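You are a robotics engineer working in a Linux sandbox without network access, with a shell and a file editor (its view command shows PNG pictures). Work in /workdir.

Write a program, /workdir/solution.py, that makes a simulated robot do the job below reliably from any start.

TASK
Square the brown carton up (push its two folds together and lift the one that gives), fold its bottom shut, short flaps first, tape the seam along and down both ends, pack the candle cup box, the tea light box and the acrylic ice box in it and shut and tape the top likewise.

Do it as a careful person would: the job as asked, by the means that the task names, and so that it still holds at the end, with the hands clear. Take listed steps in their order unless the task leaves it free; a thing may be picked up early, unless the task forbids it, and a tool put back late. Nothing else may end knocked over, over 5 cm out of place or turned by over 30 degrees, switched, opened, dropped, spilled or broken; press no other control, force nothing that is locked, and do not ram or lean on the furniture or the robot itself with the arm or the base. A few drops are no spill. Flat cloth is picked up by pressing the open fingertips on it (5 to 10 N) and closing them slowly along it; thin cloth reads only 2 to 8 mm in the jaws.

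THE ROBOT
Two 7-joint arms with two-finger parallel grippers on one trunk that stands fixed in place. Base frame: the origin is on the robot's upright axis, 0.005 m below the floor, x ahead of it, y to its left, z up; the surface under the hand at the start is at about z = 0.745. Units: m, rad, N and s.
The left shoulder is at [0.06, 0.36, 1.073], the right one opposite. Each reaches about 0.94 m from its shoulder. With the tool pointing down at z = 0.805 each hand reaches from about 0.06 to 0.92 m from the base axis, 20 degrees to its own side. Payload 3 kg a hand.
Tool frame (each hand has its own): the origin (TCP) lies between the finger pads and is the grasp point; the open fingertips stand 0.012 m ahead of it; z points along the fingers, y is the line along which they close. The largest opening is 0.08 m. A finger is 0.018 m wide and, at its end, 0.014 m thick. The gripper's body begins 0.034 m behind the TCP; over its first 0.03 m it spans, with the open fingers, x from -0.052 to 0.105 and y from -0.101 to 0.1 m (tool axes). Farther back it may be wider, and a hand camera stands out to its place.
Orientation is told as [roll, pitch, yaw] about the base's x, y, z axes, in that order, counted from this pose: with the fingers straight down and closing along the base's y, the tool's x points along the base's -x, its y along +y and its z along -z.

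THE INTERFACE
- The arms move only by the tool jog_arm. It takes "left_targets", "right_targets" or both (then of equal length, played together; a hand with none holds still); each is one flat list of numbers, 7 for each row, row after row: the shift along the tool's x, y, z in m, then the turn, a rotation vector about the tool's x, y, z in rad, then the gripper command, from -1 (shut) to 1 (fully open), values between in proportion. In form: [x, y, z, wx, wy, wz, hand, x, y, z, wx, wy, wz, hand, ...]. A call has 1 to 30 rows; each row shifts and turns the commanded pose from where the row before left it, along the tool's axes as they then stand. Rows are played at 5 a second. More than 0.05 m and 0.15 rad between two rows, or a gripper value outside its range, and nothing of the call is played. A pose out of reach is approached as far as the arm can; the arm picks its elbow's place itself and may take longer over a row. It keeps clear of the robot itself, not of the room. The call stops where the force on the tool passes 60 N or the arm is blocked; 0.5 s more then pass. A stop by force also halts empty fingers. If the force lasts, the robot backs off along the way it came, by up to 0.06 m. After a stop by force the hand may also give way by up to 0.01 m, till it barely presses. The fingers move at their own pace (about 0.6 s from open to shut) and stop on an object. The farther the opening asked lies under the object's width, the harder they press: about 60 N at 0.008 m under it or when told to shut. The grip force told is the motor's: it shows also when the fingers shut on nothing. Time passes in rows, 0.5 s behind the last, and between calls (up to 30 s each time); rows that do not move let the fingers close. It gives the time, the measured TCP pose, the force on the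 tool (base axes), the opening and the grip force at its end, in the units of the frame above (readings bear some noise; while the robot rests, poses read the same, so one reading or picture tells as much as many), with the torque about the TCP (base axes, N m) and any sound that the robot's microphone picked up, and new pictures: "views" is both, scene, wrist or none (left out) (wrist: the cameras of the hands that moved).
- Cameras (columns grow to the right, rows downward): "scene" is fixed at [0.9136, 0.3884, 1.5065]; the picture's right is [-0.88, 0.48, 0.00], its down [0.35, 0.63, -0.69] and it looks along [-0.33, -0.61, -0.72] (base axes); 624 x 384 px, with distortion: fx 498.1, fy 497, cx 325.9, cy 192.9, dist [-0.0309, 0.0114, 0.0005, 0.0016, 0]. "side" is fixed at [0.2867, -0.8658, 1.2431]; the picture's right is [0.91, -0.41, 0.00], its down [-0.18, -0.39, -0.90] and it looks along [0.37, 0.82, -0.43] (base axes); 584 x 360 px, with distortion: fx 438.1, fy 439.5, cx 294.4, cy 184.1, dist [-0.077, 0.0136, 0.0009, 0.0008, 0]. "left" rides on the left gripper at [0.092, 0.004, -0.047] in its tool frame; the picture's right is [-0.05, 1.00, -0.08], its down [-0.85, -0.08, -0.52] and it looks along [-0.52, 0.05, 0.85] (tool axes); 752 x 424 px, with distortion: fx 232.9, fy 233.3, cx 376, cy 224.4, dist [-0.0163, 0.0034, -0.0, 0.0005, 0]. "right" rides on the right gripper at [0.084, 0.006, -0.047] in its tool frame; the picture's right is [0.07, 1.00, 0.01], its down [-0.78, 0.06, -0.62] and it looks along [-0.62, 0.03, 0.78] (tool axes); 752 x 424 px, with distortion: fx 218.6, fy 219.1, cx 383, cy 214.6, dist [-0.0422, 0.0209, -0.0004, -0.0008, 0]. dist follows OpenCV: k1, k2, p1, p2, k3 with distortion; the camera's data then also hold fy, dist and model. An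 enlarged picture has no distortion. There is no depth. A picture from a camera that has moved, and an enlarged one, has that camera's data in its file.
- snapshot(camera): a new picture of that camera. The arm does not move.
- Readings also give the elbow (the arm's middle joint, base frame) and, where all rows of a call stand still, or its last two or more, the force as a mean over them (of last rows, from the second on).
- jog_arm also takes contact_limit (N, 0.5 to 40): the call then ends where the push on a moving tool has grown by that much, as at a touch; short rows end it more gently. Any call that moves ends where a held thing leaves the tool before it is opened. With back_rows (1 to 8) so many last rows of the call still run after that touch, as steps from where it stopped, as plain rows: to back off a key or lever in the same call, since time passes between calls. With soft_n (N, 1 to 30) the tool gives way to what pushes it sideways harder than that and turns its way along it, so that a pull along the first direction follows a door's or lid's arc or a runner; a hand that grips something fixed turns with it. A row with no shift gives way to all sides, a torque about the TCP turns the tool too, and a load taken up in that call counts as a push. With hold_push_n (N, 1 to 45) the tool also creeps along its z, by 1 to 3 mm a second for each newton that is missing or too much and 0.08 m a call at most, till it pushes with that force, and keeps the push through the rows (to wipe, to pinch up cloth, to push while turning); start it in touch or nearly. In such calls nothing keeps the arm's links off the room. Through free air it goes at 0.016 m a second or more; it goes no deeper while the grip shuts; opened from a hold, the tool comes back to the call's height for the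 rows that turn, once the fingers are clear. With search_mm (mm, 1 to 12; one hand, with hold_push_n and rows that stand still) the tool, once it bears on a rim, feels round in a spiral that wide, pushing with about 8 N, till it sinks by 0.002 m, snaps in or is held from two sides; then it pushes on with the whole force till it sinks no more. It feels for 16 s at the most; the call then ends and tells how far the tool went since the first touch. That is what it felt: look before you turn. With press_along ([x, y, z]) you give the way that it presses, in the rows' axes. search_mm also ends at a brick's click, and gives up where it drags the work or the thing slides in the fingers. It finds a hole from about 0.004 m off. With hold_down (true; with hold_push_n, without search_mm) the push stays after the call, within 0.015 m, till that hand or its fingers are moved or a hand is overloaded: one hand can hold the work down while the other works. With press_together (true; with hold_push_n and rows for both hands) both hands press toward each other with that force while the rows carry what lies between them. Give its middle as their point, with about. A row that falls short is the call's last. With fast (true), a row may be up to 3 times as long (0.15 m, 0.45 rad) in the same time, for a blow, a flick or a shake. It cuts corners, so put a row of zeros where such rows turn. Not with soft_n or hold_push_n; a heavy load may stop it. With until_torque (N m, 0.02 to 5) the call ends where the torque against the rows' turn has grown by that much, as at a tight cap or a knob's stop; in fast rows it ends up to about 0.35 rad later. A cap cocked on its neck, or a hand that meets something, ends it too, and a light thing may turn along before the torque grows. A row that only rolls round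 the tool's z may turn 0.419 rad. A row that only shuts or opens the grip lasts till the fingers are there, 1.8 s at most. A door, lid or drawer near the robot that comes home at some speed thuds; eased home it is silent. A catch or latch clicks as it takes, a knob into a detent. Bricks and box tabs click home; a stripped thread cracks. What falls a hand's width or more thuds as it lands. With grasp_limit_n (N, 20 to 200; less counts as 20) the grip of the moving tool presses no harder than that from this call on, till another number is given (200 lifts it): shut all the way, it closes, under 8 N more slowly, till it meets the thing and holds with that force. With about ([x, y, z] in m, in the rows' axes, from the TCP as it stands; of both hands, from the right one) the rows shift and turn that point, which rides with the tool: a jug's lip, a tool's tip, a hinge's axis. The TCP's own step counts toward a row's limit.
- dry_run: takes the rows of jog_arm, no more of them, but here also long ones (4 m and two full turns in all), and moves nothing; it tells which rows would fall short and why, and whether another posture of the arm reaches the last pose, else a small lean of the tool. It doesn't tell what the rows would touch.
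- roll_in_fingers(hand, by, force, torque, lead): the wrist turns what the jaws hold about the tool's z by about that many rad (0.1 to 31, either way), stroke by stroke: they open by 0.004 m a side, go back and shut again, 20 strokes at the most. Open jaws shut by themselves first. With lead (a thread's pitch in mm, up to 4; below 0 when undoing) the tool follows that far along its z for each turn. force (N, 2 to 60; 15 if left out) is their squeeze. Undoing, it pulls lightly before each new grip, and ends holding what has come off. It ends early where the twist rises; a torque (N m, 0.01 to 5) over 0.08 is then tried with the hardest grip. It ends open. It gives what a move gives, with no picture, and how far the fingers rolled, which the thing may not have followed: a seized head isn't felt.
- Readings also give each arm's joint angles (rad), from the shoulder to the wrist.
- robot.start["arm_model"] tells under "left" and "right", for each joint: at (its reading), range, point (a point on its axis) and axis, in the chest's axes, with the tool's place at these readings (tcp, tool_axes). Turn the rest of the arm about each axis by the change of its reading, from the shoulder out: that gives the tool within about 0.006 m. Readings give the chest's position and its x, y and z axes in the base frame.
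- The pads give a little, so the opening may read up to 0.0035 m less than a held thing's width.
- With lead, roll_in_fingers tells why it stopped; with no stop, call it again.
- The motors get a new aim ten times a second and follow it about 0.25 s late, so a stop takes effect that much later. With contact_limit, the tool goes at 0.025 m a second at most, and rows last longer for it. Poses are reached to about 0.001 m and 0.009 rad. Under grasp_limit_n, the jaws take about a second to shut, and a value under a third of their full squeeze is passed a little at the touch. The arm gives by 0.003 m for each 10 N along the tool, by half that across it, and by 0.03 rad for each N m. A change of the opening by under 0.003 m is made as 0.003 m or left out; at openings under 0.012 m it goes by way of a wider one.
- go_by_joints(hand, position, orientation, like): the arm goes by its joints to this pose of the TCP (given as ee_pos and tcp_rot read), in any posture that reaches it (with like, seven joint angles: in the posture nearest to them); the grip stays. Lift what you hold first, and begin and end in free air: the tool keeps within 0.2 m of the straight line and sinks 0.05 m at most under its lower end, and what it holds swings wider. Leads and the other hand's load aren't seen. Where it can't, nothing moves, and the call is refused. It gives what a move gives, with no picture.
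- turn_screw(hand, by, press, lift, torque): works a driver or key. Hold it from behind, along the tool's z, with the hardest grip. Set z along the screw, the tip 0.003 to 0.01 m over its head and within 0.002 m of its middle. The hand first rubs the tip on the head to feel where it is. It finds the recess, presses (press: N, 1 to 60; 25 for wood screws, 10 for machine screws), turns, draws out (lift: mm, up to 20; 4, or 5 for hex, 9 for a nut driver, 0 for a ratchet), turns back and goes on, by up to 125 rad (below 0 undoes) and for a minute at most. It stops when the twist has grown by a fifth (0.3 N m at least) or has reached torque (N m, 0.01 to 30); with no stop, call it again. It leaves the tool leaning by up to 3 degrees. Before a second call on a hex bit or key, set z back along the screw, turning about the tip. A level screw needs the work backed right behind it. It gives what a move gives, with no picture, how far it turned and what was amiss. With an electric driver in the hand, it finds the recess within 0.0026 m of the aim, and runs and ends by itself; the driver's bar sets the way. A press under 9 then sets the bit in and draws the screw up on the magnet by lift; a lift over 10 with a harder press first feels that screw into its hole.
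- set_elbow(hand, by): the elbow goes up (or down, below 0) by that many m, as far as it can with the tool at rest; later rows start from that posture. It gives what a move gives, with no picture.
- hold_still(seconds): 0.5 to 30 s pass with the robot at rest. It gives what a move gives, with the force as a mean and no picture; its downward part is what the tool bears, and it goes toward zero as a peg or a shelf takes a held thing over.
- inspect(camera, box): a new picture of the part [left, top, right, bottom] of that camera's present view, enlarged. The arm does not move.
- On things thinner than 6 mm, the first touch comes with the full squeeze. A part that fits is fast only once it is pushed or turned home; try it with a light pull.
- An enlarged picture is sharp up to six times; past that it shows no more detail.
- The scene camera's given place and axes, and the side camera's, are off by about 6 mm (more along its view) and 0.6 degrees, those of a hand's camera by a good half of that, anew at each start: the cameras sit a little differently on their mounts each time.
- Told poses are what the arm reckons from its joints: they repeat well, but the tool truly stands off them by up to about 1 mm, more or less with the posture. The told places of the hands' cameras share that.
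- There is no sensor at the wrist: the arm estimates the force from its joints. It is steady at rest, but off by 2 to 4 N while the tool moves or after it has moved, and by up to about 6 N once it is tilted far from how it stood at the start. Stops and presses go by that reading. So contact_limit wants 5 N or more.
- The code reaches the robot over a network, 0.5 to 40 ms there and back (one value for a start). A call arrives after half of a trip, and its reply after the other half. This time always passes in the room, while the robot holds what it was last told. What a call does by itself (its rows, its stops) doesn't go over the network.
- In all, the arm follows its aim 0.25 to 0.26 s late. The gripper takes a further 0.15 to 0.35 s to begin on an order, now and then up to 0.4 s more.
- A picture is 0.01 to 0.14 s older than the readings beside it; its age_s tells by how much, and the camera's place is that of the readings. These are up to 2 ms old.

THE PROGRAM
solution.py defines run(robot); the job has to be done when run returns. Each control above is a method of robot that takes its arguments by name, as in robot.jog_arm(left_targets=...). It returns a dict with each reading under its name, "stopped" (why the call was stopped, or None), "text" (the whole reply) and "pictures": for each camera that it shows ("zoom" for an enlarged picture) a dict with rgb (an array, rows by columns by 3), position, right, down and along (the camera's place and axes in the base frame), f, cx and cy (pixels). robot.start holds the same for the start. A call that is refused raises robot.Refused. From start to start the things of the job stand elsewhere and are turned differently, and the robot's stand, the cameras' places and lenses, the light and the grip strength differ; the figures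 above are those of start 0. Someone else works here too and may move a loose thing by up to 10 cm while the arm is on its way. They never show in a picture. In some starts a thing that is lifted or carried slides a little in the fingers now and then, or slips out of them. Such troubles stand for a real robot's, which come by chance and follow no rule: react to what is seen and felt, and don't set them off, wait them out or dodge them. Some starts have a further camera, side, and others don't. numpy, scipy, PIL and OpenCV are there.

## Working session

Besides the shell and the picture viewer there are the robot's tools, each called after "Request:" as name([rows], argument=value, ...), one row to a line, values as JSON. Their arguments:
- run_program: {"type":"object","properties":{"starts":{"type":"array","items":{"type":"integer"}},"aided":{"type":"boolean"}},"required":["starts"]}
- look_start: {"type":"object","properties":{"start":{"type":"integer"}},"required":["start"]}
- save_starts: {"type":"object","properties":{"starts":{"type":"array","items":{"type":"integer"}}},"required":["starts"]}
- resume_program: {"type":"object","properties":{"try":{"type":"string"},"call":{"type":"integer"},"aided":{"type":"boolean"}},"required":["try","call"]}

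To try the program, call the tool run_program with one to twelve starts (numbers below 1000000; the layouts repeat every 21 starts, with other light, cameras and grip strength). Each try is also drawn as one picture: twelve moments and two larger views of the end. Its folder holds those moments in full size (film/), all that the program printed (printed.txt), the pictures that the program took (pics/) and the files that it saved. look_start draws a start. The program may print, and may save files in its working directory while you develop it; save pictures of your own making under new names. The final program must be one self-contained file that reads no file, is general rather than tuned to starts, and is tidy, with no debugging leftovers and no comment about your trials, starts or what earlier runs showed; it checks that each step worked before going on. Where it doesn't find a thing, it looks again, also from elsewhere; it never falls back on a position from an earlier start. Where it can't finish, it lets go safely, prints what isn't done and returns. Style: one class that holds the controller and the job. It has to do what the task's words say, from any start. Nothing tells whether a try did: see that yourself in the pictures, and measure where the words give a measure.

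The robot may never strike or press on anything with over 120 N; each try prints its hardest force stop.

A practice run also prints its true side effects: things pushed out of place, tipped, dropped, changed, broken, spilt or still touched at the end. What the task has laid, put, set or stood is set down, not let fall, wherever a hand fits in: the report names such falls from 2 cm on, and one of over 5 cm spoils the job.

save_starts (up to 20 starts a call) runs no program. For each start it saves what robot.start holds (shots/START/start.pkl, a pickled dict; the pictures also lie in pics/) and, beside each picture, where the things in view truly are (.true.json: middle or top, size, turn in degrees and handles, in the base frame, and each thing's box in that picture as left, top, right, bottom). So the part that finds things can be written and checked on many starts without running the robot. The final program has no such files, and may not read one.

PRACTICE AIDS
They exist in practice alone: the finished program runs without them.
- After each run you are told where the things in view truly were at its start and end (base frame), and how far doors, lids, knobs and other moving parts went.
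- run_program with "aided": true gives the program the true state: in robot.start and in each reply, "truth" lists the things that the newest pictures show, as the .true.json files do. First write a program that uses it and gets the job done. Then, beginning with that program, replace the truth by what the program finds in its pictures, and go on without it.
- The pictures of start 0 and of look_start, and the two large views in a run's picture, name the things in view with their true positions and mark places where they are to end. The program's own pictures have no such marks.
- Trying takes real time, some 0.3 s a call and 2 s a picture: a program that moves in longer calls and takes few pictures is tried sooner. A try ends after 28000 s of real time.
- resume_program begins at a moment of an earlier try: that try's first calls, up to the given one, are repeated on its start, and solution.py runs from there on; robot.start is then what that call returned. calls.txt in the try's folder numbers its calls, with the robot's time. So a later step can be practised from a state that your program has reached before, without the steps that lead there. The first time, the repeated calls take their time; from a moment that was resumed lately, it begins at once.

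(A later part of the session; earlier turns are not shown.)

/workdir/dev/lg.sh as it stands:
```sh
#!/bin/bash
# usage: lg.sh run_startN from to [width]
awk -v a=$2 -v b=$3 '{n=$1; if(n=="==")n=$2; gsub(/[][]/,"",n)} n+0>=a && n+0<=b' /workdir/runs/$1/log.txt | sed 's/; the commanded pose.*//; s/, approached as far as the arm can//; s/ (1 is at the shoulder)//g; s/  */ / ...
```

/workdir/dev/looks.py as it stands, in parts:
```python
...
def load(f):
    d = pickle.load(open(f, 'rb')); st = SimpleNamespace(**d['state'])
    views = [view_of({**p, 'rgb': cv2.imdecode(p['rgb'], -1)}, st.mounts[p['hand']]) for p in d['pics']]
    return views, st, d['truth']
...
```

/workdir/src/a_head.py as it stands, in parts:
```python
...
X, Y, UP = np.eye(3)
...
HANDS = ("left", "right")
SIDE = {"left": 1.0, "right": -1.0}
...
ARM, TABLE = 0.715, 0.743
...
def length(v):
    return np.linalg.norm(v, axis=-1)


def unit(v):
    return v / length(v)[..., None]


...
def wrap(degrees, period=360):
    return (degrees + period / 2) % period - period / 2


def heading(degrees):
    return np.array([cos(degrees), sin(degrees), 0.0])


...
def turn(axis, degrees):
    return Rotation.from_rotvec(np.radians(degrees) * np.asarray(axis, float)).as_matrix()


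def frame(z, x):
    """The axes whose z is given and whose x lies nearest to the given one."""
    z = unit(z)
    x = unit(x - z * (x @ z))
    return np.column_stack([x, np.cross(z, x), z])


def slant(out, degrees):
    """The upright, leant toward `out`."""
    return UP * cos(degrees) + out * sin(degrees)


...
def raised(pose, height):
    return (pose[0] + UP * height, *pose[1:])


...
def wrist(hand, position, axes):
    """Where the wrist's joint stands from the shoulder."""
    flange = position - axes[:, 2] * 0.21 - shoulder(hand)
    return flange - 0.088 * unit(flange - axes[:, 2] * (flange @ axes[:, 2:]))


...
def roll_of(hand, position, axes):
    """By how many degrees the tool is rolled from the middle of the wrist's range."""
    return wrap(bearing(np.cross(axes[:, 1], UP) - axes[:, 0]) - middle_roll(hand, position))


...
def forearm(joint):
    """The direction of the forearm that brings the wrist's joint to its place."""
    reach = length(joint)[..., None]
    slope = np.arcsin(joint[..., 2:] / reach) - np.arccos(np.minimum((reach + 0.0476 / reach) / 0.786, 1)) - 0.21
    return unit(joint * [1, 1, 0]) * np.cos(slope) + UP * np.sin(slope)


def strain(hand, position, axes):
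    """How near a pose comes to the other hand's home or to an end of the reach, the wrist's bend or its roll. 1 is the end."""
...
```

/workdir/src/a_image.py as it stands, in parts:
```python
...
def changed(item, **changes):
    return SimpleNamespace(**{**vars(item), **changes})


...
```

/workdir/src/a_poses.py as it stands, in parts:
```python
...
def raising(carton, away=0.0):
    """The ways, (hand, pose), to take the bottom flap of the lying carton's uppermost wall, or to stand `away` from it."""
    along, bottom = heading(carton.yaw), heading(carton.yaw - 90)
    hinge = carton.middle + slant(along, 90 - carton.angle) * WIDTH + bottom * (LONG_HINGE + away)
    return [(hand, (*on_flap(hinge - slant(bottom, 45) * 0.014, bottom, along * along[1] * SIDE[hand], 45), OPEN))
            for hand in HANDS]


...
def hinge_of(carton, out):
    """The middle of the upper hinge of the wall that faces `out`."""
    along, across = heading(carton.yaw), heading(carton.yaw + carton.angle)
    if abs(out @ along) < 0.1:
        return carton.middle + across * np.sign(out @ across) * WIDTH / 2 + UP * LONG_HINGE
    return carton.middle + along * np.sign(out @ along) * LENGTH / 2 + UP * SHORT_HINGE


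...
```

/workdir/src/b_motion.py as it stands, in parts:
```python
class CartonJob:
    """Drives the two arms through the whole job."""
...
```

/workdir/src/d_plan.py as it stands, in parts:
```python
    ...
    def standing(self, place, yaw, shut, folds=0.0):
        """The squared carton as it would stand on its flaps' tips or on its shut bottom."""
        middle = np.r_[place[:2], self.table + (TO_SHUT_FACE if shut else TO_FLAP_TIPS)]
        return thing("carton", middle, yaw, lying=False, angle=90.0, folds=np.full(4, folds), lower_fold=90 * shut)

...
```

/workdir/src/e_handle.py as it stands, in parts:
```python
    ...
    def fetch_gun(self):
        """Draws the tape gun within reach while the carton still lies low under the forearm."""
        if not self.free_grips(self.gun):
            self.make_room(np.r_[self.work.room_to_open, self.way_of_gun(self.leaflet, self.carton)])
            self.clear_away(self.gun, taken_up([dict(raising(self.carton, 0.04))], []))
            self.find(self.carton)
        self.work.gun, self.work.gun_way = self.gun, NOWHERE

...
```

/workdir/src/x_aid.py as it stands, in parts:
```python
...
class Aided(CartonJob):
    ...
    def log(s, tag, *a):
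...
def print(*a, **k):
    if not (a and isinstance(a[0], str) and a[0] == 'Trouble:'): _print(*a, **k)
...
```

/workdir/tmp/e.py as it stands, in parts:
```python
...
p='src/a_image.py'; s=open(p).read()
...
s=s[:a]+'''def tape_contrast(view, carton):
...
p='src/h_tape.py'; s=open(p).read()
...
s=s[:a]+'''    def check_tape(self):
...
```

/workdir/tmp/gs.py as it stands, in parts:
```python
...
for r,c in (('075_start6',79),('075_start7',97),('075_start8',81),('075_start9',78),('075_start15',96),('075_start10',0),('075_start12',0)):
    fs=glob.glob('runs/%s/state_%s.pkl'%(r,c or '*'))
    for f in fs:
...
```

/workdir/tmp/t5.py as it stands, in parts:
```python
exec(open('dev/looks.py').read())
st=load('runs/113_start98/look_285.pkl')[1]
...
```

```bash
cd /workdir && dev/lg.sh 114_start76 138 300 200 | grep -v "found:\|approach:"; for d in runs/114_*; do grep -h "handed over" -A3 $d/log.txt | grep "handed\|carton:" | sed 's/.*|| //; s/^[0-9]* handed over: //' | cut -c1-150; done
```

```text
142 carton: off [-0. 1. 0.] yaw 0.0 ang 90.4 folds [ 69. -19. 68. 2.] || th 90.4 bb=-9 lb=68 rb=68 mid [ 0.611 -0.015 0.86 ] yaw -90.9
== 142 step 7 fold_short_flaps t=423
154 handed over: L[ 3. 2.2 -5.3] R[ 1.2 -0.1 4.2] | th 88.2 bb=48 lb=85 rb=88 mid [ 0.586 -0.012 0.86 ] yaw -90.6
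161 carton: off [-0. 1. 0.] yaw -0.3 ang 87.8 folds [85. 32. 85. 0.] || th 88.2 bb=32 lb=82 rb=87 mid [ 0.552 -0.011 0.86 ] yaw -90.3
163 trouble: L[-0.1 0. -1.5] R[-0.6 0. 0.7] | th 88.2 bb=32 lb=82 rb=87 mid [ 0.552 -0.011 0.86 ] yaw -90.3
168 carton: off [-1. 1. 0.] yaw -0.0 ang 88.2 folds [85. 31. 85. 2.] || th 88.2 bb=32 lb=82 rb=87 mid [ 0.552 -0.011 0.86 ] yaw -90.3
180 carton: off [-1. 1. 0.] yaw 0.0 ang 88.4 folds [85. 31. 85. 2.] || th 88.2 bb=32 lb=82 rb=87 mid [ 0.61 -0.018 0.86 ] yaw -90.1
191 handed over: L[ 3. 2.3 -4.1] R[ 0.8 -0.4 6. ] | th 88.1 bb=63 lb=87 rb=89 mid [ 0.606 -0.018 0.86 ] yaw -90.1
196 carton: off [-1. 1. 0.] yaw -0.1 ang 88.1 folds [85. 52. 85. 1.] || th 87.9 bb=51 lb=85 rb=88 mid [ 0.605 -0.018 0.86 ] yaw -89.9
== 196 step 8 trap_short_flaps t=551
208 carton: off [-1. 1. 0.] yaw 0.1 ang 88.0 folds [85. 51. 85. -0.] || th 87.9 bb=51 lb=85 rb=88 mid [ 0.607 -0.018 0.86 ] yaw -179.8
== 208 step 9 swivel t=579
215 pushed: L[ 2.7 3.9 -0.8] R[-0.1 -1.2 3.8] | th 87.1 bb=57 fb=3 lb=92 rb=92 mid [ 0.609 -0.052 0.86 ] yaw -179.8
221 carton: off [-1. 0. 0.] yaw 0.2 ang 87.3 folds [85. 51. 85. 3.] || th 87.3 bb=50 fb=3 lb=84 rb=88 mid [ 0.609 -0.058 0.86 ] yaw -179.5
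223 trouble: L[0.2 0.3 0. ] R[-1. -0.2 0.5] | th 87.3 bb=50 fb=3 lb=84 rb=88 mid [ 0.609 -0.058 0.86 ] yaw -179.5
228 carton: off [-1. 0. 0.] yaw 0.2 ang 87.3 folds [85. 51. 85. 3.] || th 87.3 bb=50 fb=3 lb=84 rb=88 mid [ 0.609 -0.058 0.86 ] yaw -179.5
240 carton: off [-1. 0. 0.] yaw 0.1 ang 87.2 folds [85. 51. 85. -0.] || th 87.3 bb=50 lb=84 rb=88 mid [ 0.608 -0.017 0.86 ] yaw 179.8
247 pushed: L[1.9 8.4 6.5] R[-0.5 -3.6 12.4] | th 87.1 bb=90 fb=30 lb=90 rb=90 bt=10 ft=-4 mid [ 0.61 -0.038 0.859] yaw -179.9
253 carton: off [-1. -0. 0.] yaw 0.2 ang 87.2 folds [85. 53. 85. 12.] || th 87.3 bb=53 fb=14 lb=87 rb=89 mid [ 0.609 -0.047 0.86 ] yaw 179.0
255 trouble: L[ 1.2 0.1 -1.2] R[-0.1 1.1 0.6] | th 87.3 bb=53 fb=14 lb=87 rb=89 mid [ 0.609 -0.047 0.86 ] yaw 179.0
260 carton: off [-1. -0. 0.] yaw 0.2 ang 87.2 folds [85. 53. 85. 13.] || th 87.3 bb=53 fb=14 lb=87 rb=89 mid [ 0.609 -0.047 0.86 ] yaw 179.0
272 carton: off [-1. 0. 0.] yaw 0.2 ang 87.4 folds [85. 52. 85. 7.] || th 87.6 bb=51 fb=8 lb=85 rb=88 mid [ 0.61 -0.009 0.859] yaw -179.9
279 pushed: L[2.7 2.5 6.3] R[ 1. -0.3 12.2] | th 87.1 bb=90 fb=86 rb=90 bt=3 mid [ 0.612 -0.005 0.859] yaw -179.7
285 carton: off [-0. 1. 0.] yaw 0.2 ang 87.8 folds [85. 53. 85. 51.] || th 87.2 bb=53 fb=51 lb=89 rb=89 mid [ 0.61 -0.006 0.86 ] yaw -179.9
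== 285 step 10 fold_last_flap t=759
== 285 step 11 make_room_to_tape t=759
296 load: tape gun off [ 1. -2. 1.] yaw -0.5 pitch -0.3 shift [-1.7 -0. -1.3] support 0.40 gap 0.0220 36 N
 [298] ['stopped in row 6 (right hand']
300 lowered: [ 0.0006 -0.0002 0.0014] L[-0.4 -2.2 -1.4] R[-0.5 -0.7 -0.8] | 
 L[0.2 4.3 0.4] R[ 3.1 -0.9  5.7] | th 89.0 bb=64 lb=87 rb=88 mid [0.604 0.015 0.856] yaw -79.5 T [-0. -0. -1.]
th 88.9 bb=51 lb=86 rb=88 mid [0.604 0.014 0.856] yaw -79.5 T [-0.001 -0.    -1.   ]
 L[ 0.3 -2.2  2.5] R[ 1.1 -0.7  4. ] | th 90.1 bb=63 lb=88 rb=88 mid [0.507 0.036 0.852] yaw -91.0 T [-0.001  0.    -1.   ]
th 90.0 bb=51 lb=87 rb=87 mid [0.508 0.036 0.852] yaw -90.9 T [-0.001  0.    -1.   ]
 L[-1.1 -1.3  2.1] R[ 0.9 -1.2  2.5] | th 89.8 bb=90 fb=90 lb=90 rb=90 bt=-38 ft=61 lt=88 rt=88 mid [0.512 0.033 0.785] yaw -89.4 T [-0.002 -0.001  1.
th 89.7 bt=-38 ft=42 lt=86 rt=86 mid [0.512 0.033 0.786] yaw -89.4 T [-0.002  0.001  1.   ]
 L[ 3.3 -1.2  1.8] R[-1.1 -2.6  5.8] | th 89.3 bb=63 lb=87 rb=88 mid [ 0.572 -0.031  0.866] yaw -89.9 T [ 0.001  0.001 -1.   ]
th 89.3 bb=51 lb=86 rb=87 mid [ 0.573 -0.031  0.866] yaw -90.1 T [-0.001 -0.    -1.   ]
 L[ 2.9 -2.8 -0.1] R[ 0.2 -1.2  3.6] | th 89.1 bb=90 fb=90 lb=90 rb=90 bt=-50 ft=61 lt=88 rt=87 mid [ 0.571 -0.036  0.8  ] yaw -88.7 T [-0.002 -0.001 
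th 89.1 fb=90 bt=-50 ft=41 lt=87 rt=85 mid [ 0.572 -0.036  0.8  ] yaw -88.8 T [-0.001 -0.001  1.   ]
 L[ 5.4 -0.4  1.2] R[0.1 0.7 3.6] | th 89.6 bb=63 lb=88 rb=88 mid [ 0.571 -0.031  0.867] yaw -91.7 T [ 0.001  0.001 -1.   ]
th 89.5 bb=51 lb=86 rb=87 mid [ 0.571 -0.031  0.867] yaw -91.7 T [-0.001 -0.001 -1.   ]
 L[ 6.1 -0.4  2. ] R[-1.9  0.6  4.9] | th 89.0 bb=90 fb=90 lb=90 rb=90 bt=-51 ft=63 lt=88 rt=87 mid [ 0.575 -0.035  0.8  ] yaw -89.7 T [-0.    -0.001 
th 89.0 bt=-51 ft=42 lt=87 rt=85 mid [ 0.577 -0.035  0.8  ] yaw -89.7 T [0. 0. 1.]
 L[ 4.7 -2.   0.5] R[-1.3  3.1  6. ] | th 89.6 bb=64 lb=88 rb=88 mid [ 0.605 -0.016  0.859] yaw -90.1 T [-0.002 -0.    -1.   ]
th 89.6 bb=51 lb=86 rb=87 mid [ 0.606 -0.016  0.859] yaw -90.0 T [-0.002  0.002 -1.   ]
 L[ 4.  -2.3  0.8] R[1.7 0.2 5.6] | th 89.4 bb=90 fb=90 lb=90 rb=90 bt=-38 ft=62 lt=88 rt=87 mid [ 0.605 -0.016  0.792] yaw -89.2 T [-0.001  0.001  1.
th 89.4 bb=90 bt=-38 ft=41 lt=86 rt=85 mid [ 0.605 -0.016  0.792] yaw -89.3 T [-0.002 -0.     1.   ]
 L[ 0.9 -3.8 -0.4] R[0.1 2.2 4.7] | th 89.1 bb=62 lb=87 rb=88 ft=2 mid [ 0.621 -0.127  0.865] yaw -89.5 T [-0.     0.001 -1.   ]
th 89.1 bb=51 lb=86 rb=87 mid [ 0.622 -0.126  0.865] yaw -89.3 T [ 0.     0.001 -1.   ]
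 L[ 3.4 -5.9  1.3] R[2.8 2.5 3. ] | th 89.2 bb=90 fb=90 lb=90 rb=90 bt=-39 ft=62 lt=88 rt=87 mid [ 0.617 -0.129  0.799] yaw -89.6 T [-0.003 -0.001  1.
th 89.2 bt=-39 ft=42 lt=86 rt=85 mid [ 0.618 -0.129  0.799] yaw -89.6 T [0.    0.001 1.   ]
 L[-1.7 -5.  -3.5] R[-0.9 -1.6  5.4] | th 90.2 bb=62 lb=88 rb=88 mid [ 0.525 -0.002  0.854] yaw -81.1 T [ 0.001 -0.001 -1.   ]
th 90.2 bb=51 lb=87 rb=86 mid [ 0.525 -0.002  0.854] yaw -81.1 T [-0.001 -0.001 -1.   ]
 L[-3.2 -2.6 -1.6] R[-1.9 -0.9  6.8] | th 89.8 bb=90 fb=90 lb=90 rb=90 bt=-51 ft=62 lt=88 rt=88 mid [ 0.526 -0.002  0.787] yaw -78.8 T [0.001 0.002 1.
th 89.8 bt=-51 ft=41 lt=86 rt=86 mid [ 0.526 -0.002  0.788] yaw -78.9 T [-0.001  0.001  1.   ]
 L[-0.5 -2.4 -4.1] R[0.8 0.  5.8] | th 89.8 bb=63 lb=88 rb=88 mid [ 0.559 -0.01   0.864] yaw -92.0 T [ 0.001 -0.    -1.   ]
th 89.7 bb=51 lb=86 rb=87 mid [ 0.56  -0.01   0.864] yaw -92.0 T [-0.001  0.    -1.   ]
 L[-0.6 -1.6 -2.8] R[ 2.5 -1.4  4.7] | th 89.5 bb=90 fb=90 lb=90 rb=90 bt=-38 ft=62 lt=88 rt=87 mid [ 0.561 -0.019  0.797] yaw -90.4 T [-0.001  0.    
th 89.5 bt=-38 ft=41 lt=86 rt=85 mid [ 0.561 -0.019  0.797] yaw -90.5 T [0.    0.001 1.   ]
 L[-4.2  0.2 -0.7] R[ 0.1 -0.9  6.3] | th 89.8 bb=64 lb=88 rb=88 mid [ 0.559 -0.015  0.864] yaw -90.4 T [-0.002 -0.    -1.   ]
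th 89.7 bb=51 lb=86 rb=87 mid [ 0.561 -0.015  0.864] yaw -90.5 T [ 0.001 -0.    -1.   ]
 L[-6.7 -0.5  0.7] R[-2.  -0.5  5. ] | th 89.5 bb=90 fb=90 lb=90 rb=90 bt=-50 ft=63 lt=88 rt=88 mid [ 0.557 -0.014  0.797] yaw -89.4 T [0.001 0.    1.
th 89.5 bb=90 fb=90 bt=-50 ft=41 lt=86 rt=85 mid [ 0.557 -0.014  0.797] yaw -89.4 T [0.001 0.001 1.   ]
 L[ 3.   2.2 -5.3] R[ 1.2 -0.1  4.2] | th 88.2 bb=48 lb=85 rb=88 mid [ 0.586 -0.012  0.86 ] yaw -90.6 T [-0.001 -0.001 -1.   ]
th 88.2 bb=32 lb=82 rb=87 mid [ 0.552 -0.011  0.86 ] yaw -90.3 T [-0.001 -0.    -1.   ]
 L[ 3.   2.3 -4.1] R[ 0.8 -0.4  6. ] | th 88.1 bb=63 lb=87 rb=89 mid [ 0.606 -0.018  0.86 ] yaw -90.1 T [-0.001 -0.    -1.   ]
th 87.9 bb=51 lb=85 rb=88 mid [ 0.605 -0.018  0.86 ] yaw -89.9 T [ 0.001  0.    -1.   ]
 L[ 2.9  1.7 -3.6] R[ 1.6 -1.3  6.2] | th 87.4 bb=90 fb=90 lb=90 rb=90 bt=-51 ft=62 lt=89 rt=86 mid [ 0.603 -0.02   0.793] yaw -89.8 T [-0.001  0.002 
th 87.4 bb=90 bt=-51 ft=42 lt=88 rt=83 mid [ 0.602 -0.02   0.793] yaw -89.9 T [-0.002 -0.001  1.   ]
 L[-0.8 -1.2 -1.7] R[-1.2 -1.   7. ] | th 87.3 bb=62 lb=86 rb=89 mid [ 0.556 -0.015  0.864] yaw -88.7 T [ 0.001  0.    -1.   ]
th 87.1 bb=51 lb=84 rb=89 mid [ 0.557 -0.015  0.864] yaw -88.6 T [-0.001 -0.    -1.   ]
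 L[ 0.3 -0.8 -3.1] R[-0.8  0.4  4.9] | th 87.2 bb=90 fb=90 lb=90 rb=90 bt=-38 ft=62 lt=89 rt=86 mid [ 0.563 -0.018  0.797] yaw -89.1 T [ 0.    -0.001 
th 87.2 bt=-38 ft=41 lt=88 rt=83 mid [ 0.564 -0.018  0.798] yaw -89.1 T [-0.     0.002  1.   ]
 L[ 0.2 -2.   0.1] R[ 1.9 -0.1  4.2] | th 89.2 bb=62 lb=87 rb=88 mid [ 0.555 -0.016  0.851] yaw -80.5 T [ 0.     0.001 -1.   ]
th 89.1 bb=51 lb=86 rb=87 mid [ 0.553 -0.017  0.851] yaw -80.2 T [-0.001  0.001 -1.   ]
 L[-0.3 -1.2  0.6] R[ 1.3 -1.3  4.9] | th 89.1 bb=90 fb=90 lb=90 rb=90 bt=-51 ft=62 lt=88 rt=87 mid [ 0.552 -0.017  0.785] yaw -80.2 T [-0.001 -0.001 
th 89.1 bt=-51 ft=42 lt=86 rt=85 mid [ 0.551 -0.017  0.785] yaw -80.2 T [-0.001  0.     1.   ]
```

```bash
cd /workdir && dev/lg.sh 114_start112 135 250 260 | grep -v "found:"; grep "work:" runs/114_start112/log.txt
```

```text
== 139 step 4 fetch_gun t=354
141 approach: carton off [-2. -0. 0.] yaw 0.3 ang 32.1 | there off [-1. 1. 0.] yaw -0.1 ang 31.5 | gain 0.00 support 0.49 twist right 1.52
 [142] ['right hand out of reach: row 5 (row 5: joint 6 at its end; short by 0.009 m and 0.0 rad)'] [-1.8 -0.6 2.2 2.7 -0. -0.6 -0.8]
 [143] ['right hand out of reach: row 1 (row 1: joint 6 at its end; short by 0.011 m and 0.0 rad)'] [-1.8 -0.6 2.2 2.7 -0. -0.6 -0.8]
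 [144] ['right hand out of reach: row 1 (row 1: joint 6 at its end; short by 0.01 m and 0.0 rad)'] [-1.8 -0.6 2.2 2.7 -0. -0.6 -0.8]
 [145] ['right hand out of reach: row 1 (row 1: joint 6 at its end; short by 0.02 m and 0.017 rad)'] [-1.8 -0.6 2.2 2.7 -0. -0.6 -0.8]
 [146] ['right hand out of reach: row 1 (row 1: joint 6 at its end; short by 0.017 m and 0.0 rad)'] [-1.8 -0.7 2.2 2.7 -0.1 -0.6 -0.8]
 [147] ['right hand out of reach: row 1 (row 1: joint 6 at its end; short by 0.016 m and 0.017 rad)'] [-1.8 -0.7 2.2 2.7 -0. -0.6 -0.8]
 [148] ['right hand out of reach: row 1 (row 1: joint 6 at its end; short by 0.015 m and 0.017 rad)'] [-1.8 -0.7 2.2 2.7 -0. -0.6 -0.8]
 [149] ['right hand out of reach: row 1 (row 1: joint 6 at its end; short by 0.014 m and 0.017 rad)'] [-1.8 -0.7 2.2 2.7 -0.1 -0.6 -0.8]
 [150] ['right hand out of reach: row 1 (row 1: joint 6 at its end; short by 0.014 m and 0.017 rad)'] [-1.8 -0.7 2.2 2.7 -0. -0.6 -0.8]
 [151] ['right hand out of reach: row 1 (row 1: joint 6 at its end; short by 0.013 m and 0.017 rad)'] [-1.8 -0.7 2.2 2.7 -0. -0.6 -0.8]
 [152] ['right hand out of reach: row 1 (row 1: joint 6 at its end; short by 0.011 m and 0.017 rad)'] [-1.9 -0.7 2.3 2.7 0. -0.6 -0.8]
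 [153] ['right hand out of reach: row 1 (row 1: joint 6 at its end; short by 0.011 m and 0.017 rad)'] [-1.9 -0.7 2.3 2.7 0. -0.6 -0.8]
 [154] ['right hand out of reach: row 1 (row 1: joint 6 at its end; short by 0.011 m and 0.017 rad)'] [-1.9 -0.7 2.3 2.6 0. -0.6 -0.8]
 [155] ['right hand out of reach: row 1 (row 1: joint 6 at its end; short by 0.01 m and 0.017 rad)'] [-1.9 -0.7 2.3 2.6 0. -0.6 -0.8]
 [156] ['right hand out of reach: row 1 (row 1: joint 6 at its end; short by 0.02 m and 0.017 rad)'] [-1.9 -0.7 2.3 2.6 0. -0.6 -0.8]
158 trouble: L[ 1.6 0.6 -0.5] R[-4. 2.1 3.5] | th 32.1 mid [ 0.678 -0.172 0.786] yaw -93.9
165 approach: carton off [-2. -0. 0.] yaw 0.3 ang 32.2 | there off [-1. 1. 0.] yaw -0.0 ang 31.5 | gain 0.00 support 0.49 twist right 1.72
 [166] ['right hand out of reach: row 5 (row 5: joint 6 at its end; short by 0.01 m and 0.0 rad)'] [-1.8 -0.6 2.2 2.7 0. -0.6 -0.9]
 [167] ['right hand out of reach: row 1 (row 1: joint 6 at its end; short by 0.011 m and 0.0 rad)'] [-1.8 -0.6 2.2 2.7 0. -0.6 -0.9]
 [168] ['right hand out of reach: row 1 (row 1: joint 6 at its end; short by 0.011 m and 0.0 rad)'] [-1.8 -0.6 2.2 2.7 0. -0.6 -0.9]
 [169] ['right hand out of reach: row 1 (row 1: joint 6 at its end; short by 0.009 m and 0.0 rad)'] [-1.8 -0.6 2.2 2.7 0. -0.6 -0.9]
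 [170] ['right hand out of reach: row 1 (row 1: joint 6 at its end; short by 0.019 m and 0.017 rad)'] [-1.8 -0.6 2.2 2.7 0. -0.6 -0.9]
 [171] ['right hand out of reach: row 1 (row 1: joint 6 at its end; short by 0.017 m and 0.0 rad)'] [-1.9 -0.6 2.3 2.7 0.1 -0.6 -0.9]
 [172] ['right hand out of reach: row 1 (row 1: joint 6 at its end; short by 0.015 m and 0.017 rad)'] [-1.9 -0.6 2.3 2.7 0.1 -0.6 -0.9]
 [173] ['right hand out of reach: row 1 (row 1: joint 6 at its end; short by 0.014 m and 0.0 rad)'] [-1.9 -0.6 2.3 2.7 0. -0.6 -0.9]
 [174] ['right hand out of reach: row 1 (row 1: joint 6 at its end; short by 0.014 m and 0.017 rad)'] [-1.9 -0.6 2.3 2.7 0. -0.6 -0.9]
 [175] ['right hand out of reach: row 1 (row 1: joint 6 at its end; short by 0.013 m and 0.017 rad)'] [-1.9 -0.6 2.3 2.7 0.1 -0.6 -0.9]
 [176] ['right hand out of reach: row 1 (row 1: joint 6 at its end; short by 0.012 m and 0.017 rad)'] [-1.9 -0.6 2.3 2.7 0.1 -0.6 -0.9]
 [177] ['right hand out of reach: row 1 (row 1: joint 6 at its end; short by 0.012 m and 0.017 rad)'] [-1.9 -0.6 2.3 2.7 0.1 -0.6 -0.9]
 [178] ['right hand out of reach: row 1 (row 1: joint 6 at its end; short by 0.011 m and 0.017 rad)'] [-1.9 -0.7 2.3 2.6 0. -0.6 -0.8]
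 [179] ['right hand out of reach: row 1 (row 1: joint 6 at its end; short by 0.011 m and 0.017 rad)'] [-1.8 -0.7 2.3 2.6 0. -0.6 -0.8]
 [180] ['right hand out of reach: row 1 (row 1: joint 6 at its end; short by 0.01 m and 0.017 rad)'] [-1.9 -0.7 2.3 2.6 0. -0.6 -0.8]
 [181] ['right hand out of reach: row 1 (row 1: joint 6 at its end; short by 0.02 m and 0.035 rad)'] [-1.9 -0.7 2.3 2.6 0. -0.6 -0.8]
183 trouble: L[-0.1 0.4 1.1] R[-1.7 1.5 3. ] | th 32.1 mid [ 0.678 -0.172 0.786] yaw -93.9
190 approach: carton off [-2. -0. 0.] yaw 0.3 ang 32.2 | there off [-1. 1. 0.] yaw -0.1 ang 31.5 | gain 0.00 support 0.49 twist right 1.71
 [191] ['right hand out of reach: row 5 (row 5: joint 6 at its end; short by 0.01 m and 0.0 rad)'] [-1.8 -0.6 2.2 2.7 0. -0.6 -0.9]
 [192] ['right hand out of reach: row 1 (row 1: joint 6 at its end; short by 0.011 m and 0.0 rad)'] [-1.8 -0.6 2.2 2.7 0. -0.6 -0.9]
 [193] ['right hand out of reach: row 1 (row 1: joint 6 at its end; short by 0.01 m and 0.0 rad)'] [-1.8 -0.6 2.2 2.7 0. -0.6 -0.9]
 [194] ['right hand out of reach: row 1 (row 1: joint 6 at its end; short by 0.009 m and 0.0 rad)'] [-1.8 -0.6 2.2 2.7 -0. -0.6 -0.8]
 [195] ['right hand out of reach: row 1 (row 1: joint 6 at its end; short by 0.018 m and 0.017 rad)'] [-1.8 -0.6 2.2 2.7 0. -0.6 -0.9]
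 [196] ['right hand out of reach: row 1 (row 1: joint 6 at its end; short by 0.016 m and 0.0 rad)'] [-1.9 -0.6 2.3 2.7 0. -0.6 -0.9]
 [197] ['right hand out of reach: row 1 (row 1: joint 6 at its end; short by 0.015 m and 0.0 rad)'] [-1.8 -0.6 2.3 2.7 0. -0.6 -0.9]
 [198] ['right hand out of reach: row 1 (row 1: joint 6 at its end; short by 0.014 m and 0.017 rad)'] [-1.9 -0.6 2.3 2.7 0. -0.6 -0.9]
 [199] ['right hand out of reach: row 1 (row 1: joint 6 at its end; short by 0.013 m and 0.017 rad)'] [-1.9 -0.6 2.3 2.7 0. -0.6 -0.9]
 [200] ['right hand out of reach: row 1 (row 1: joint 6 at its end; short by 0.013 m and 0.017 rad)'] [-1.9 -0.6 2.3 2.7 0. -0.6 -0.9]
 [201] ['right hand out of reach: row 1 (row 1: joint 6 at its end; short by 0.012 m and 0.017 rad)'] [-1.9 -0.6 2.3 2.7 0. -0.6 -0.9]
 [202] ['right hand out of reach: row 1 (row 1: joint 6 at its end; short by 0.011 m and 0.017 rad)'] [-1.9 -0.7 2.3 2.7 0. -0.6 -0.9]
 [203] ['right hand out of reach: row 1 (row 1: joint 6 at its end; short by 0.011 m and 0.017 rad)'] [-1.8 -0.7 2.2 2.7 0. -0.6 -0.8]
 [204] ['right hand out of reach: row 1 (row 1: joint 6 at its end; short by 0.01 m and 0.017 rad)'] [-1.8 -0.7 2.2 2.6 0. -0.6 -0.8]
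 [205] ['right hand out of reach: row 1 (row 1: joint 6 at its end; short by 0.01 m and 0.017 rad)'] [-1.9 -0.7 2.3 2.6 -0. -0.6 -0.8]
 [206] ['right hand out of reach: row 1 (row 1: joint 6 at its end; short by 0.02 m and 0.035 rad)'] [-1.9 -0.7 2.3 2.6 -0. -0.6 -0.8]
208 trouble: L[ 0.6 2.1 -0.6] R[-3.1 0.5 3.3] | th 32.1 mid [ 0.678 -0.172 0.786] yaw -93.9
215 approach: carton off [-2. -0. 0.] yaw 0.3 ang 32.3 | there off [-1. 1. 0.] yaw -0.0 ang 31.6 | gain 0.00 support 0.49 twist right 1.72
 [216] ['right hand out of reach: row 5 (row 5: joint 6 at its end; short by 0.009 m and 0.0 rad)'] [-1.8 -0.6 2.2 2.7 0.1 -0.6 -0.9]
 [217] ['right hand out of reach: row 1 (row 1: joint 6 at its end; short by 0.011 m and 0.0 rad)'] [-1.8 -0.6 2.2 2.7 0.1 -0.6 -0.9]
 [218] ['right hand out of reach: row 1 (row 1: joint 6 at its end; short by 0.01 m and 0.0 rad)'] [-1.8 -0.6 2.2 2.7 0.1 -0.6 -0.9]
 [219] ['right hand out of reach: row 1 (row 1: joint 6 at its end; short by 0.009 m and 0.0 rad)'] [-1.8 -0.6 2.2 2.7 0. -0.6 -0.9]
 [220] ['right hand out of reach: row 1 (row 1: joint 6 at its end; short by 0.018 m and 0.0 rad)'] [-1.8 -0.6 2.2 2.7 0. -0.6 -0.9]
 [221] ['right hand out of reach: row 1 (row 1: joint 6 at its end; short by 0.016 m and 0.0 rad)'] [-1.8 -0.6 2.2 2.7 0. -0.6 -0.9]
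 [222] ['right hand out of reach: row 1 (row 1: joint 6 at its end; short by 0.015 m and 0.017 rad)'] [-1.9 -0.6 2.3 2.7 0.1 -0.6 -0.9]
 [223] ['right hand out of reach: row 1 (row 1: joint 6 at its end; short by 0.014 m and 0.017 rad)'] [-1.9 -0.6 2.3 2.7 0.1 -0.6 -0.9]
 [224] ['right hand out of reach: row 1 (row 1: joint 6 at its end; short by 0.013 m and 0.0 rad)'] [-1.9 -0.6 2.3 2.7 0.1 -0.6 -0.9]
 [225] ['right hand out of reach: row 1 (row 1: joint 6 at its end; short by 0.013 m and 0.017 rad)'] [-1.9 -0.6 2.3 2.7 0.1 -0.6 -0.9]
 [226] ['right hand out of reach: row 1 (row 1: joint 6 at its end; short by 0.012 m and 0.017 rad)'] [-1.9 -0.6 2.3 2.7 0.1 -0.6 -0.9]
 [227] ['right hand out of reach: row 1 (row 1: joint 6 at its end; short by 0.012 m and 0.017 rad)'] [-1.8 -0.7 2.2 2.7 0. -0.6 -0.8]
 [228] ['right hand out of reach: row 1 (row 1: joint 6 at its end; short by 0.011 m and 0.017 rad)'] [-1.8 -0.7 2.2 2.6 0. -0.6 -0.8]
 [229] ['right hand out of reach: row 1 (row 1: joint 6 at its end; short by 0.01 m and 0.017 rad)'] [-1.8 -0.7 2.3 2.6 0. -0.6 -0.8]
 [230] ['right hand out of reach: row 1 (row 1: joint 6 at its end; short by 0.01 m and 0.017 rad)'] [-1.9 -0.7 2.3 2.6 0. -0.6 -0.8]
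 [231] ['right hand out of reach: row 1 (row 1: joint 6 at its end; short by 0.02 m and 0.035 rad)'] [-1.9 -0.7 2.3 2.6 0. -0.6 -0.8]
 [232] ['right hand out of reach: row 1 (row 1: joint 6 at its end; short by 0.012 m and 0.017 rad)'] [-1.9 -0.7 2.3 2.6 0.1 -0.6 -0.9]
 [233] ['right hand out of reach: row 1 (row 1: joint 6 at its end; short by 0.01 m and 0.017 rad)'] [-1.9 -0.7 2.3 2.6 0. -0.6 -0.9]
 [234] ['right hand out of reach: row 1 (row 1: joint 6 at its end; short by 0.01 m and 0.017 rad)'] [-1.9 -0.7 2.3 2.6 0. -0.6 -0.9]
 [235] ['right hand out of reach: row 1 (row 1: joint 6 at its end; short by 0.02 m and 0.035 rad)'] [-1.9 -0.7 2.3 2.6 0. -0.6 -0.9]
 [236] ['right hand out of reach: row 1 (row 1: joint 6 at its end; short by 0.01 m and 0.017 rad)'] [-2. -0.7 2.4 2.6 0.1 -0.6 -0.9]
 [237] ['right hand out of reach: row 1 (row 1: joint 6 at its end; short by 0.009 m and 0.017 rad)'] [-2. -0.7 2.4 2.6 0.1 -0.6 -0.9]
 [238] ['right hand out of reach: row 1 (row 1: joint 6 at its end; short by 0.008 m and 0.017 rad)'] [-2. -0.7 2.4 2.6 0. -0.6 -0.9]
 [239] ['right hand out of reach: row 1 (row 1: joint 6 at its end; short by 0.016 m and 0.017 rad)'] [-2. -0.7 2.4 2.6 0. -0.6 -0.9]
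 [240] ['right hand out of reach: row 1 (row 1: joint 6 at its end; short by 0.007 m and 0.017 rad)'] [-2. -0.7 2.4 2.5 0. -0.6 -0.9]
246 hanging: L[-0.8 0.8 0.4] R[-3. 0.8 -0.3] | th 45.4 bb=-14 mid [ 0.607 -0.139 0.931] yaw -89.9
12 work: [ 0.624 -0.128  0.   ] {True: 0, False: -90} []
```

```bash
cd /workdir && cat > tmp/t6.py <<'E'
exec(open('dev/looks.py').read())
for d in sorted(glob.glob('runs/1[01]?_start*')):
    L=open(d+'/log.txt').read() if os.path.exists(d+'/log.txt') else ''
    m=re.search(r'== (\d+) step 4 fetch_gun.*?\n(.*?)== \d+ step 5',L,re.S)
    if not m: continue
    st=SimpleNamespace(**pickle.load(open('%s/state_%s.pkl'%(d,m[1]),'rb'))); c=st.carton
    out=[]
    for away in (0,0.02,0.04):
        out.append([round(float(strain(h,*raised(p,-0.02)[:2])),3) for h,p in raising(c,away)])
    f=changed(st.work.flat,angle=35.)
    if max(min(o) for o in out)>0.96 or 'out of reach' in m[2]:
        print(d[5:],np.round(c.middle,3),round(c.yaw),out,'plan',np.round(f.middle,3),round(f.yaw),[round(float(strain(h,*p[:2])),3) for h,p in raising(f,0.02)],m[2].count('out of reach'),re.findall(r'twist \w+ [\d.]+',m[2])[:1])
E
python3 tmp/t6.py
```

```text
101_start70 [ 0.631 -0.172  0.749] -58 [[1.096, 0.93], [1.097, 0.932], [1.098, 0.934]] plan [ 0.624 -0.168  0.749] -57 [1.089, 0.91] 1 ['twist left 1.12']
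114_start100 [ 0.606 -0.047  0.74 ] -50 [[0.974, 0.951], [0.977, 0.958], [0.982, 0.963]] plan [ 0.608 -0.004  0.74 ] -60 [0.914, 1.022] 0 ['twist right 1.67']
114_start112 [ 0.679 -0.115  0.75 ] -94 [[0.95, 1.0], [0.949, 1.008], [0.948, 1.015]] plan [ 0.684 -0.108  0.75 ] -96 [0.929, 0.957] 75 ['twist right 1.52']
```

```bash
cd /workdir && cat > tmp/t7.py <<'E'
exec(open('dev/looks.py').read())
def parts(hand, position, axes):
    joint = wrist(hand, position, axes)
    reach, sideways = length(joint) / ARM, unit(np.cross(UP, joint))
    bend = np.cross(forearm(joint), sideways) @ axes[:, 2] - (sideways @ axes[:, 2]) ** 2
    roll = abs(roll_of(hand, position, axes)) / (190 + 32 * axes[2, 2])
    across = 0.73 - SIDE[hand] * (position - axes[:, 2] * 0.1) @ Y
    return np.round([across, reach, 1.24 - reach, 0.78 + 0.4 * bend, 0.7 + 0.3 * roll],3)
for d in sorted(glob.glob('runs/1[01]?_start*')):
    L=open(d+'/log.txt').read() if os.path.exists(d+'/log.txt') else ''
    m=re.search(r'== (\d+) step 4 fetch_gun.*?\n(.*?)== \d+ step 5',L,re.S)
    if not m: continue
    self=CartonJob.__new__(CartonJob); self.__dict__.update(pickle.load(open('%s/state_%s.pkl'%(d,m[1]),'rb'))); carton=self.carton
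    goal = self.standing(self.work.place, carton.yaw + wrap(self.work.yaws[False] - carton.yaw, 180), False)
    goal.angle, out, ways = carton.angle, heading(goal.yaw + 90), {}
    for (hand, pose), (_, before) in zip(raising(carton), raising(carton, 0.04)):
        camera = turn(UP, goal.yaw - carton.yaw) @ pose[1][:, 0]
        ways[hand] = raised(before,-0.02), pose, *((hinge_of(goal, out) + UP * height, frame(-slant(out, tilt), camera)) for height, tilt in ((0.114, 10), (0.054, 5)))
    best={h:max(strain(h,*p[:2]) for p in ways[h]) for h in HANDS}
    if min(best.values())>0.95:
        print(d[5:],round(carton.yaw),{h:round(float(v),3) for h,v in best.items()},m[2].count('out of reach'))
    if '114_start112' in d:
        for h in HANDS:
            for p in ways[h]: print(h,np.round(p[0],3),np.round(p[1][:,0],2),parts(h,*p[:2]))
E
python3 tmp/t7.py; grep -c . /dev/null; for d in runs/*_start{7,28,49,70,91}; do [ -f $d/log.txt ] && echo $d $(grep "work:" $d/log.txt); done | tail -5
```

```text
101_start65 -83 {'left': 0.967, 'right': 1.04} 0
101_start72 -88 {'left': 0.989, 'right': 1.056} 0
110_start76 -54 {'left': 0.967, 'right': 1.034} 0
114_start100 -50 {'left': 0.982, 'right': 0.963} 0
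114_start107 -85 {'left': 0.967, 'right': 1.033} 0
114_start112 -94 {'left': 1.078, 'right': 1.015} 75
left [ 0.556 -0.222  0.828] [0.06 1.   0.  ] [0.948 0.843 0.397 0.624 0.702]
left [ 0.596 -0.225  0.848] [0.06 1.   0.  ] [0.95  0.873 0.367 0.613 0.702]
left [ 0.66  -0.185  1.03 ] [ 0.  1. -0.] [0.915 1.078 0.162 0.382 0.705]
left [ 0.66  -0.185  0.97 ] [ 0.  1. -0.] [0.915 1.042 0.198 0.379 0.705]
right [ 0.556 -0.222  0.828] [-0.06 -1.   -0.  ] [0.512 0.48  0.76  1.015 0.746]
right [ 0.596 -0.225  0.848] [-0.06 -1.   -0.  ] [0.51  0.519 0.721 0.986 0.749]
right [ 0.66  -0.185  1.03 ] [-0. -1.  0.] [0.545 0.84  0.4   0.394 0.754]
right [ 0.66  -0.185  0.97 ] [-0. -1.  0.] [0.545 0.792 0.448 0.433 0.755]
114_start76 -54 {'left': 0.968, 'right': 1.028} 0
0
runs/078_start7 12 work: [ 0.624 -0.128 0. ] {True: 0, False: -90} []
runs/082_start7 12 work: [ 0.624 -0.128 0. ] {True: 0, False: -90} [] 45 work: [ 0.624 -0.128 0. ] {True: 0, False: -90} []
runs/083_start7
runs/084_start28 12 work: [ 0.624 -0.128 0. ] {True: 0, False: -90} []
runs/101_start70 12 work: [ 0.624 -0.128 0. ] {True: 0, False: -90} []
```

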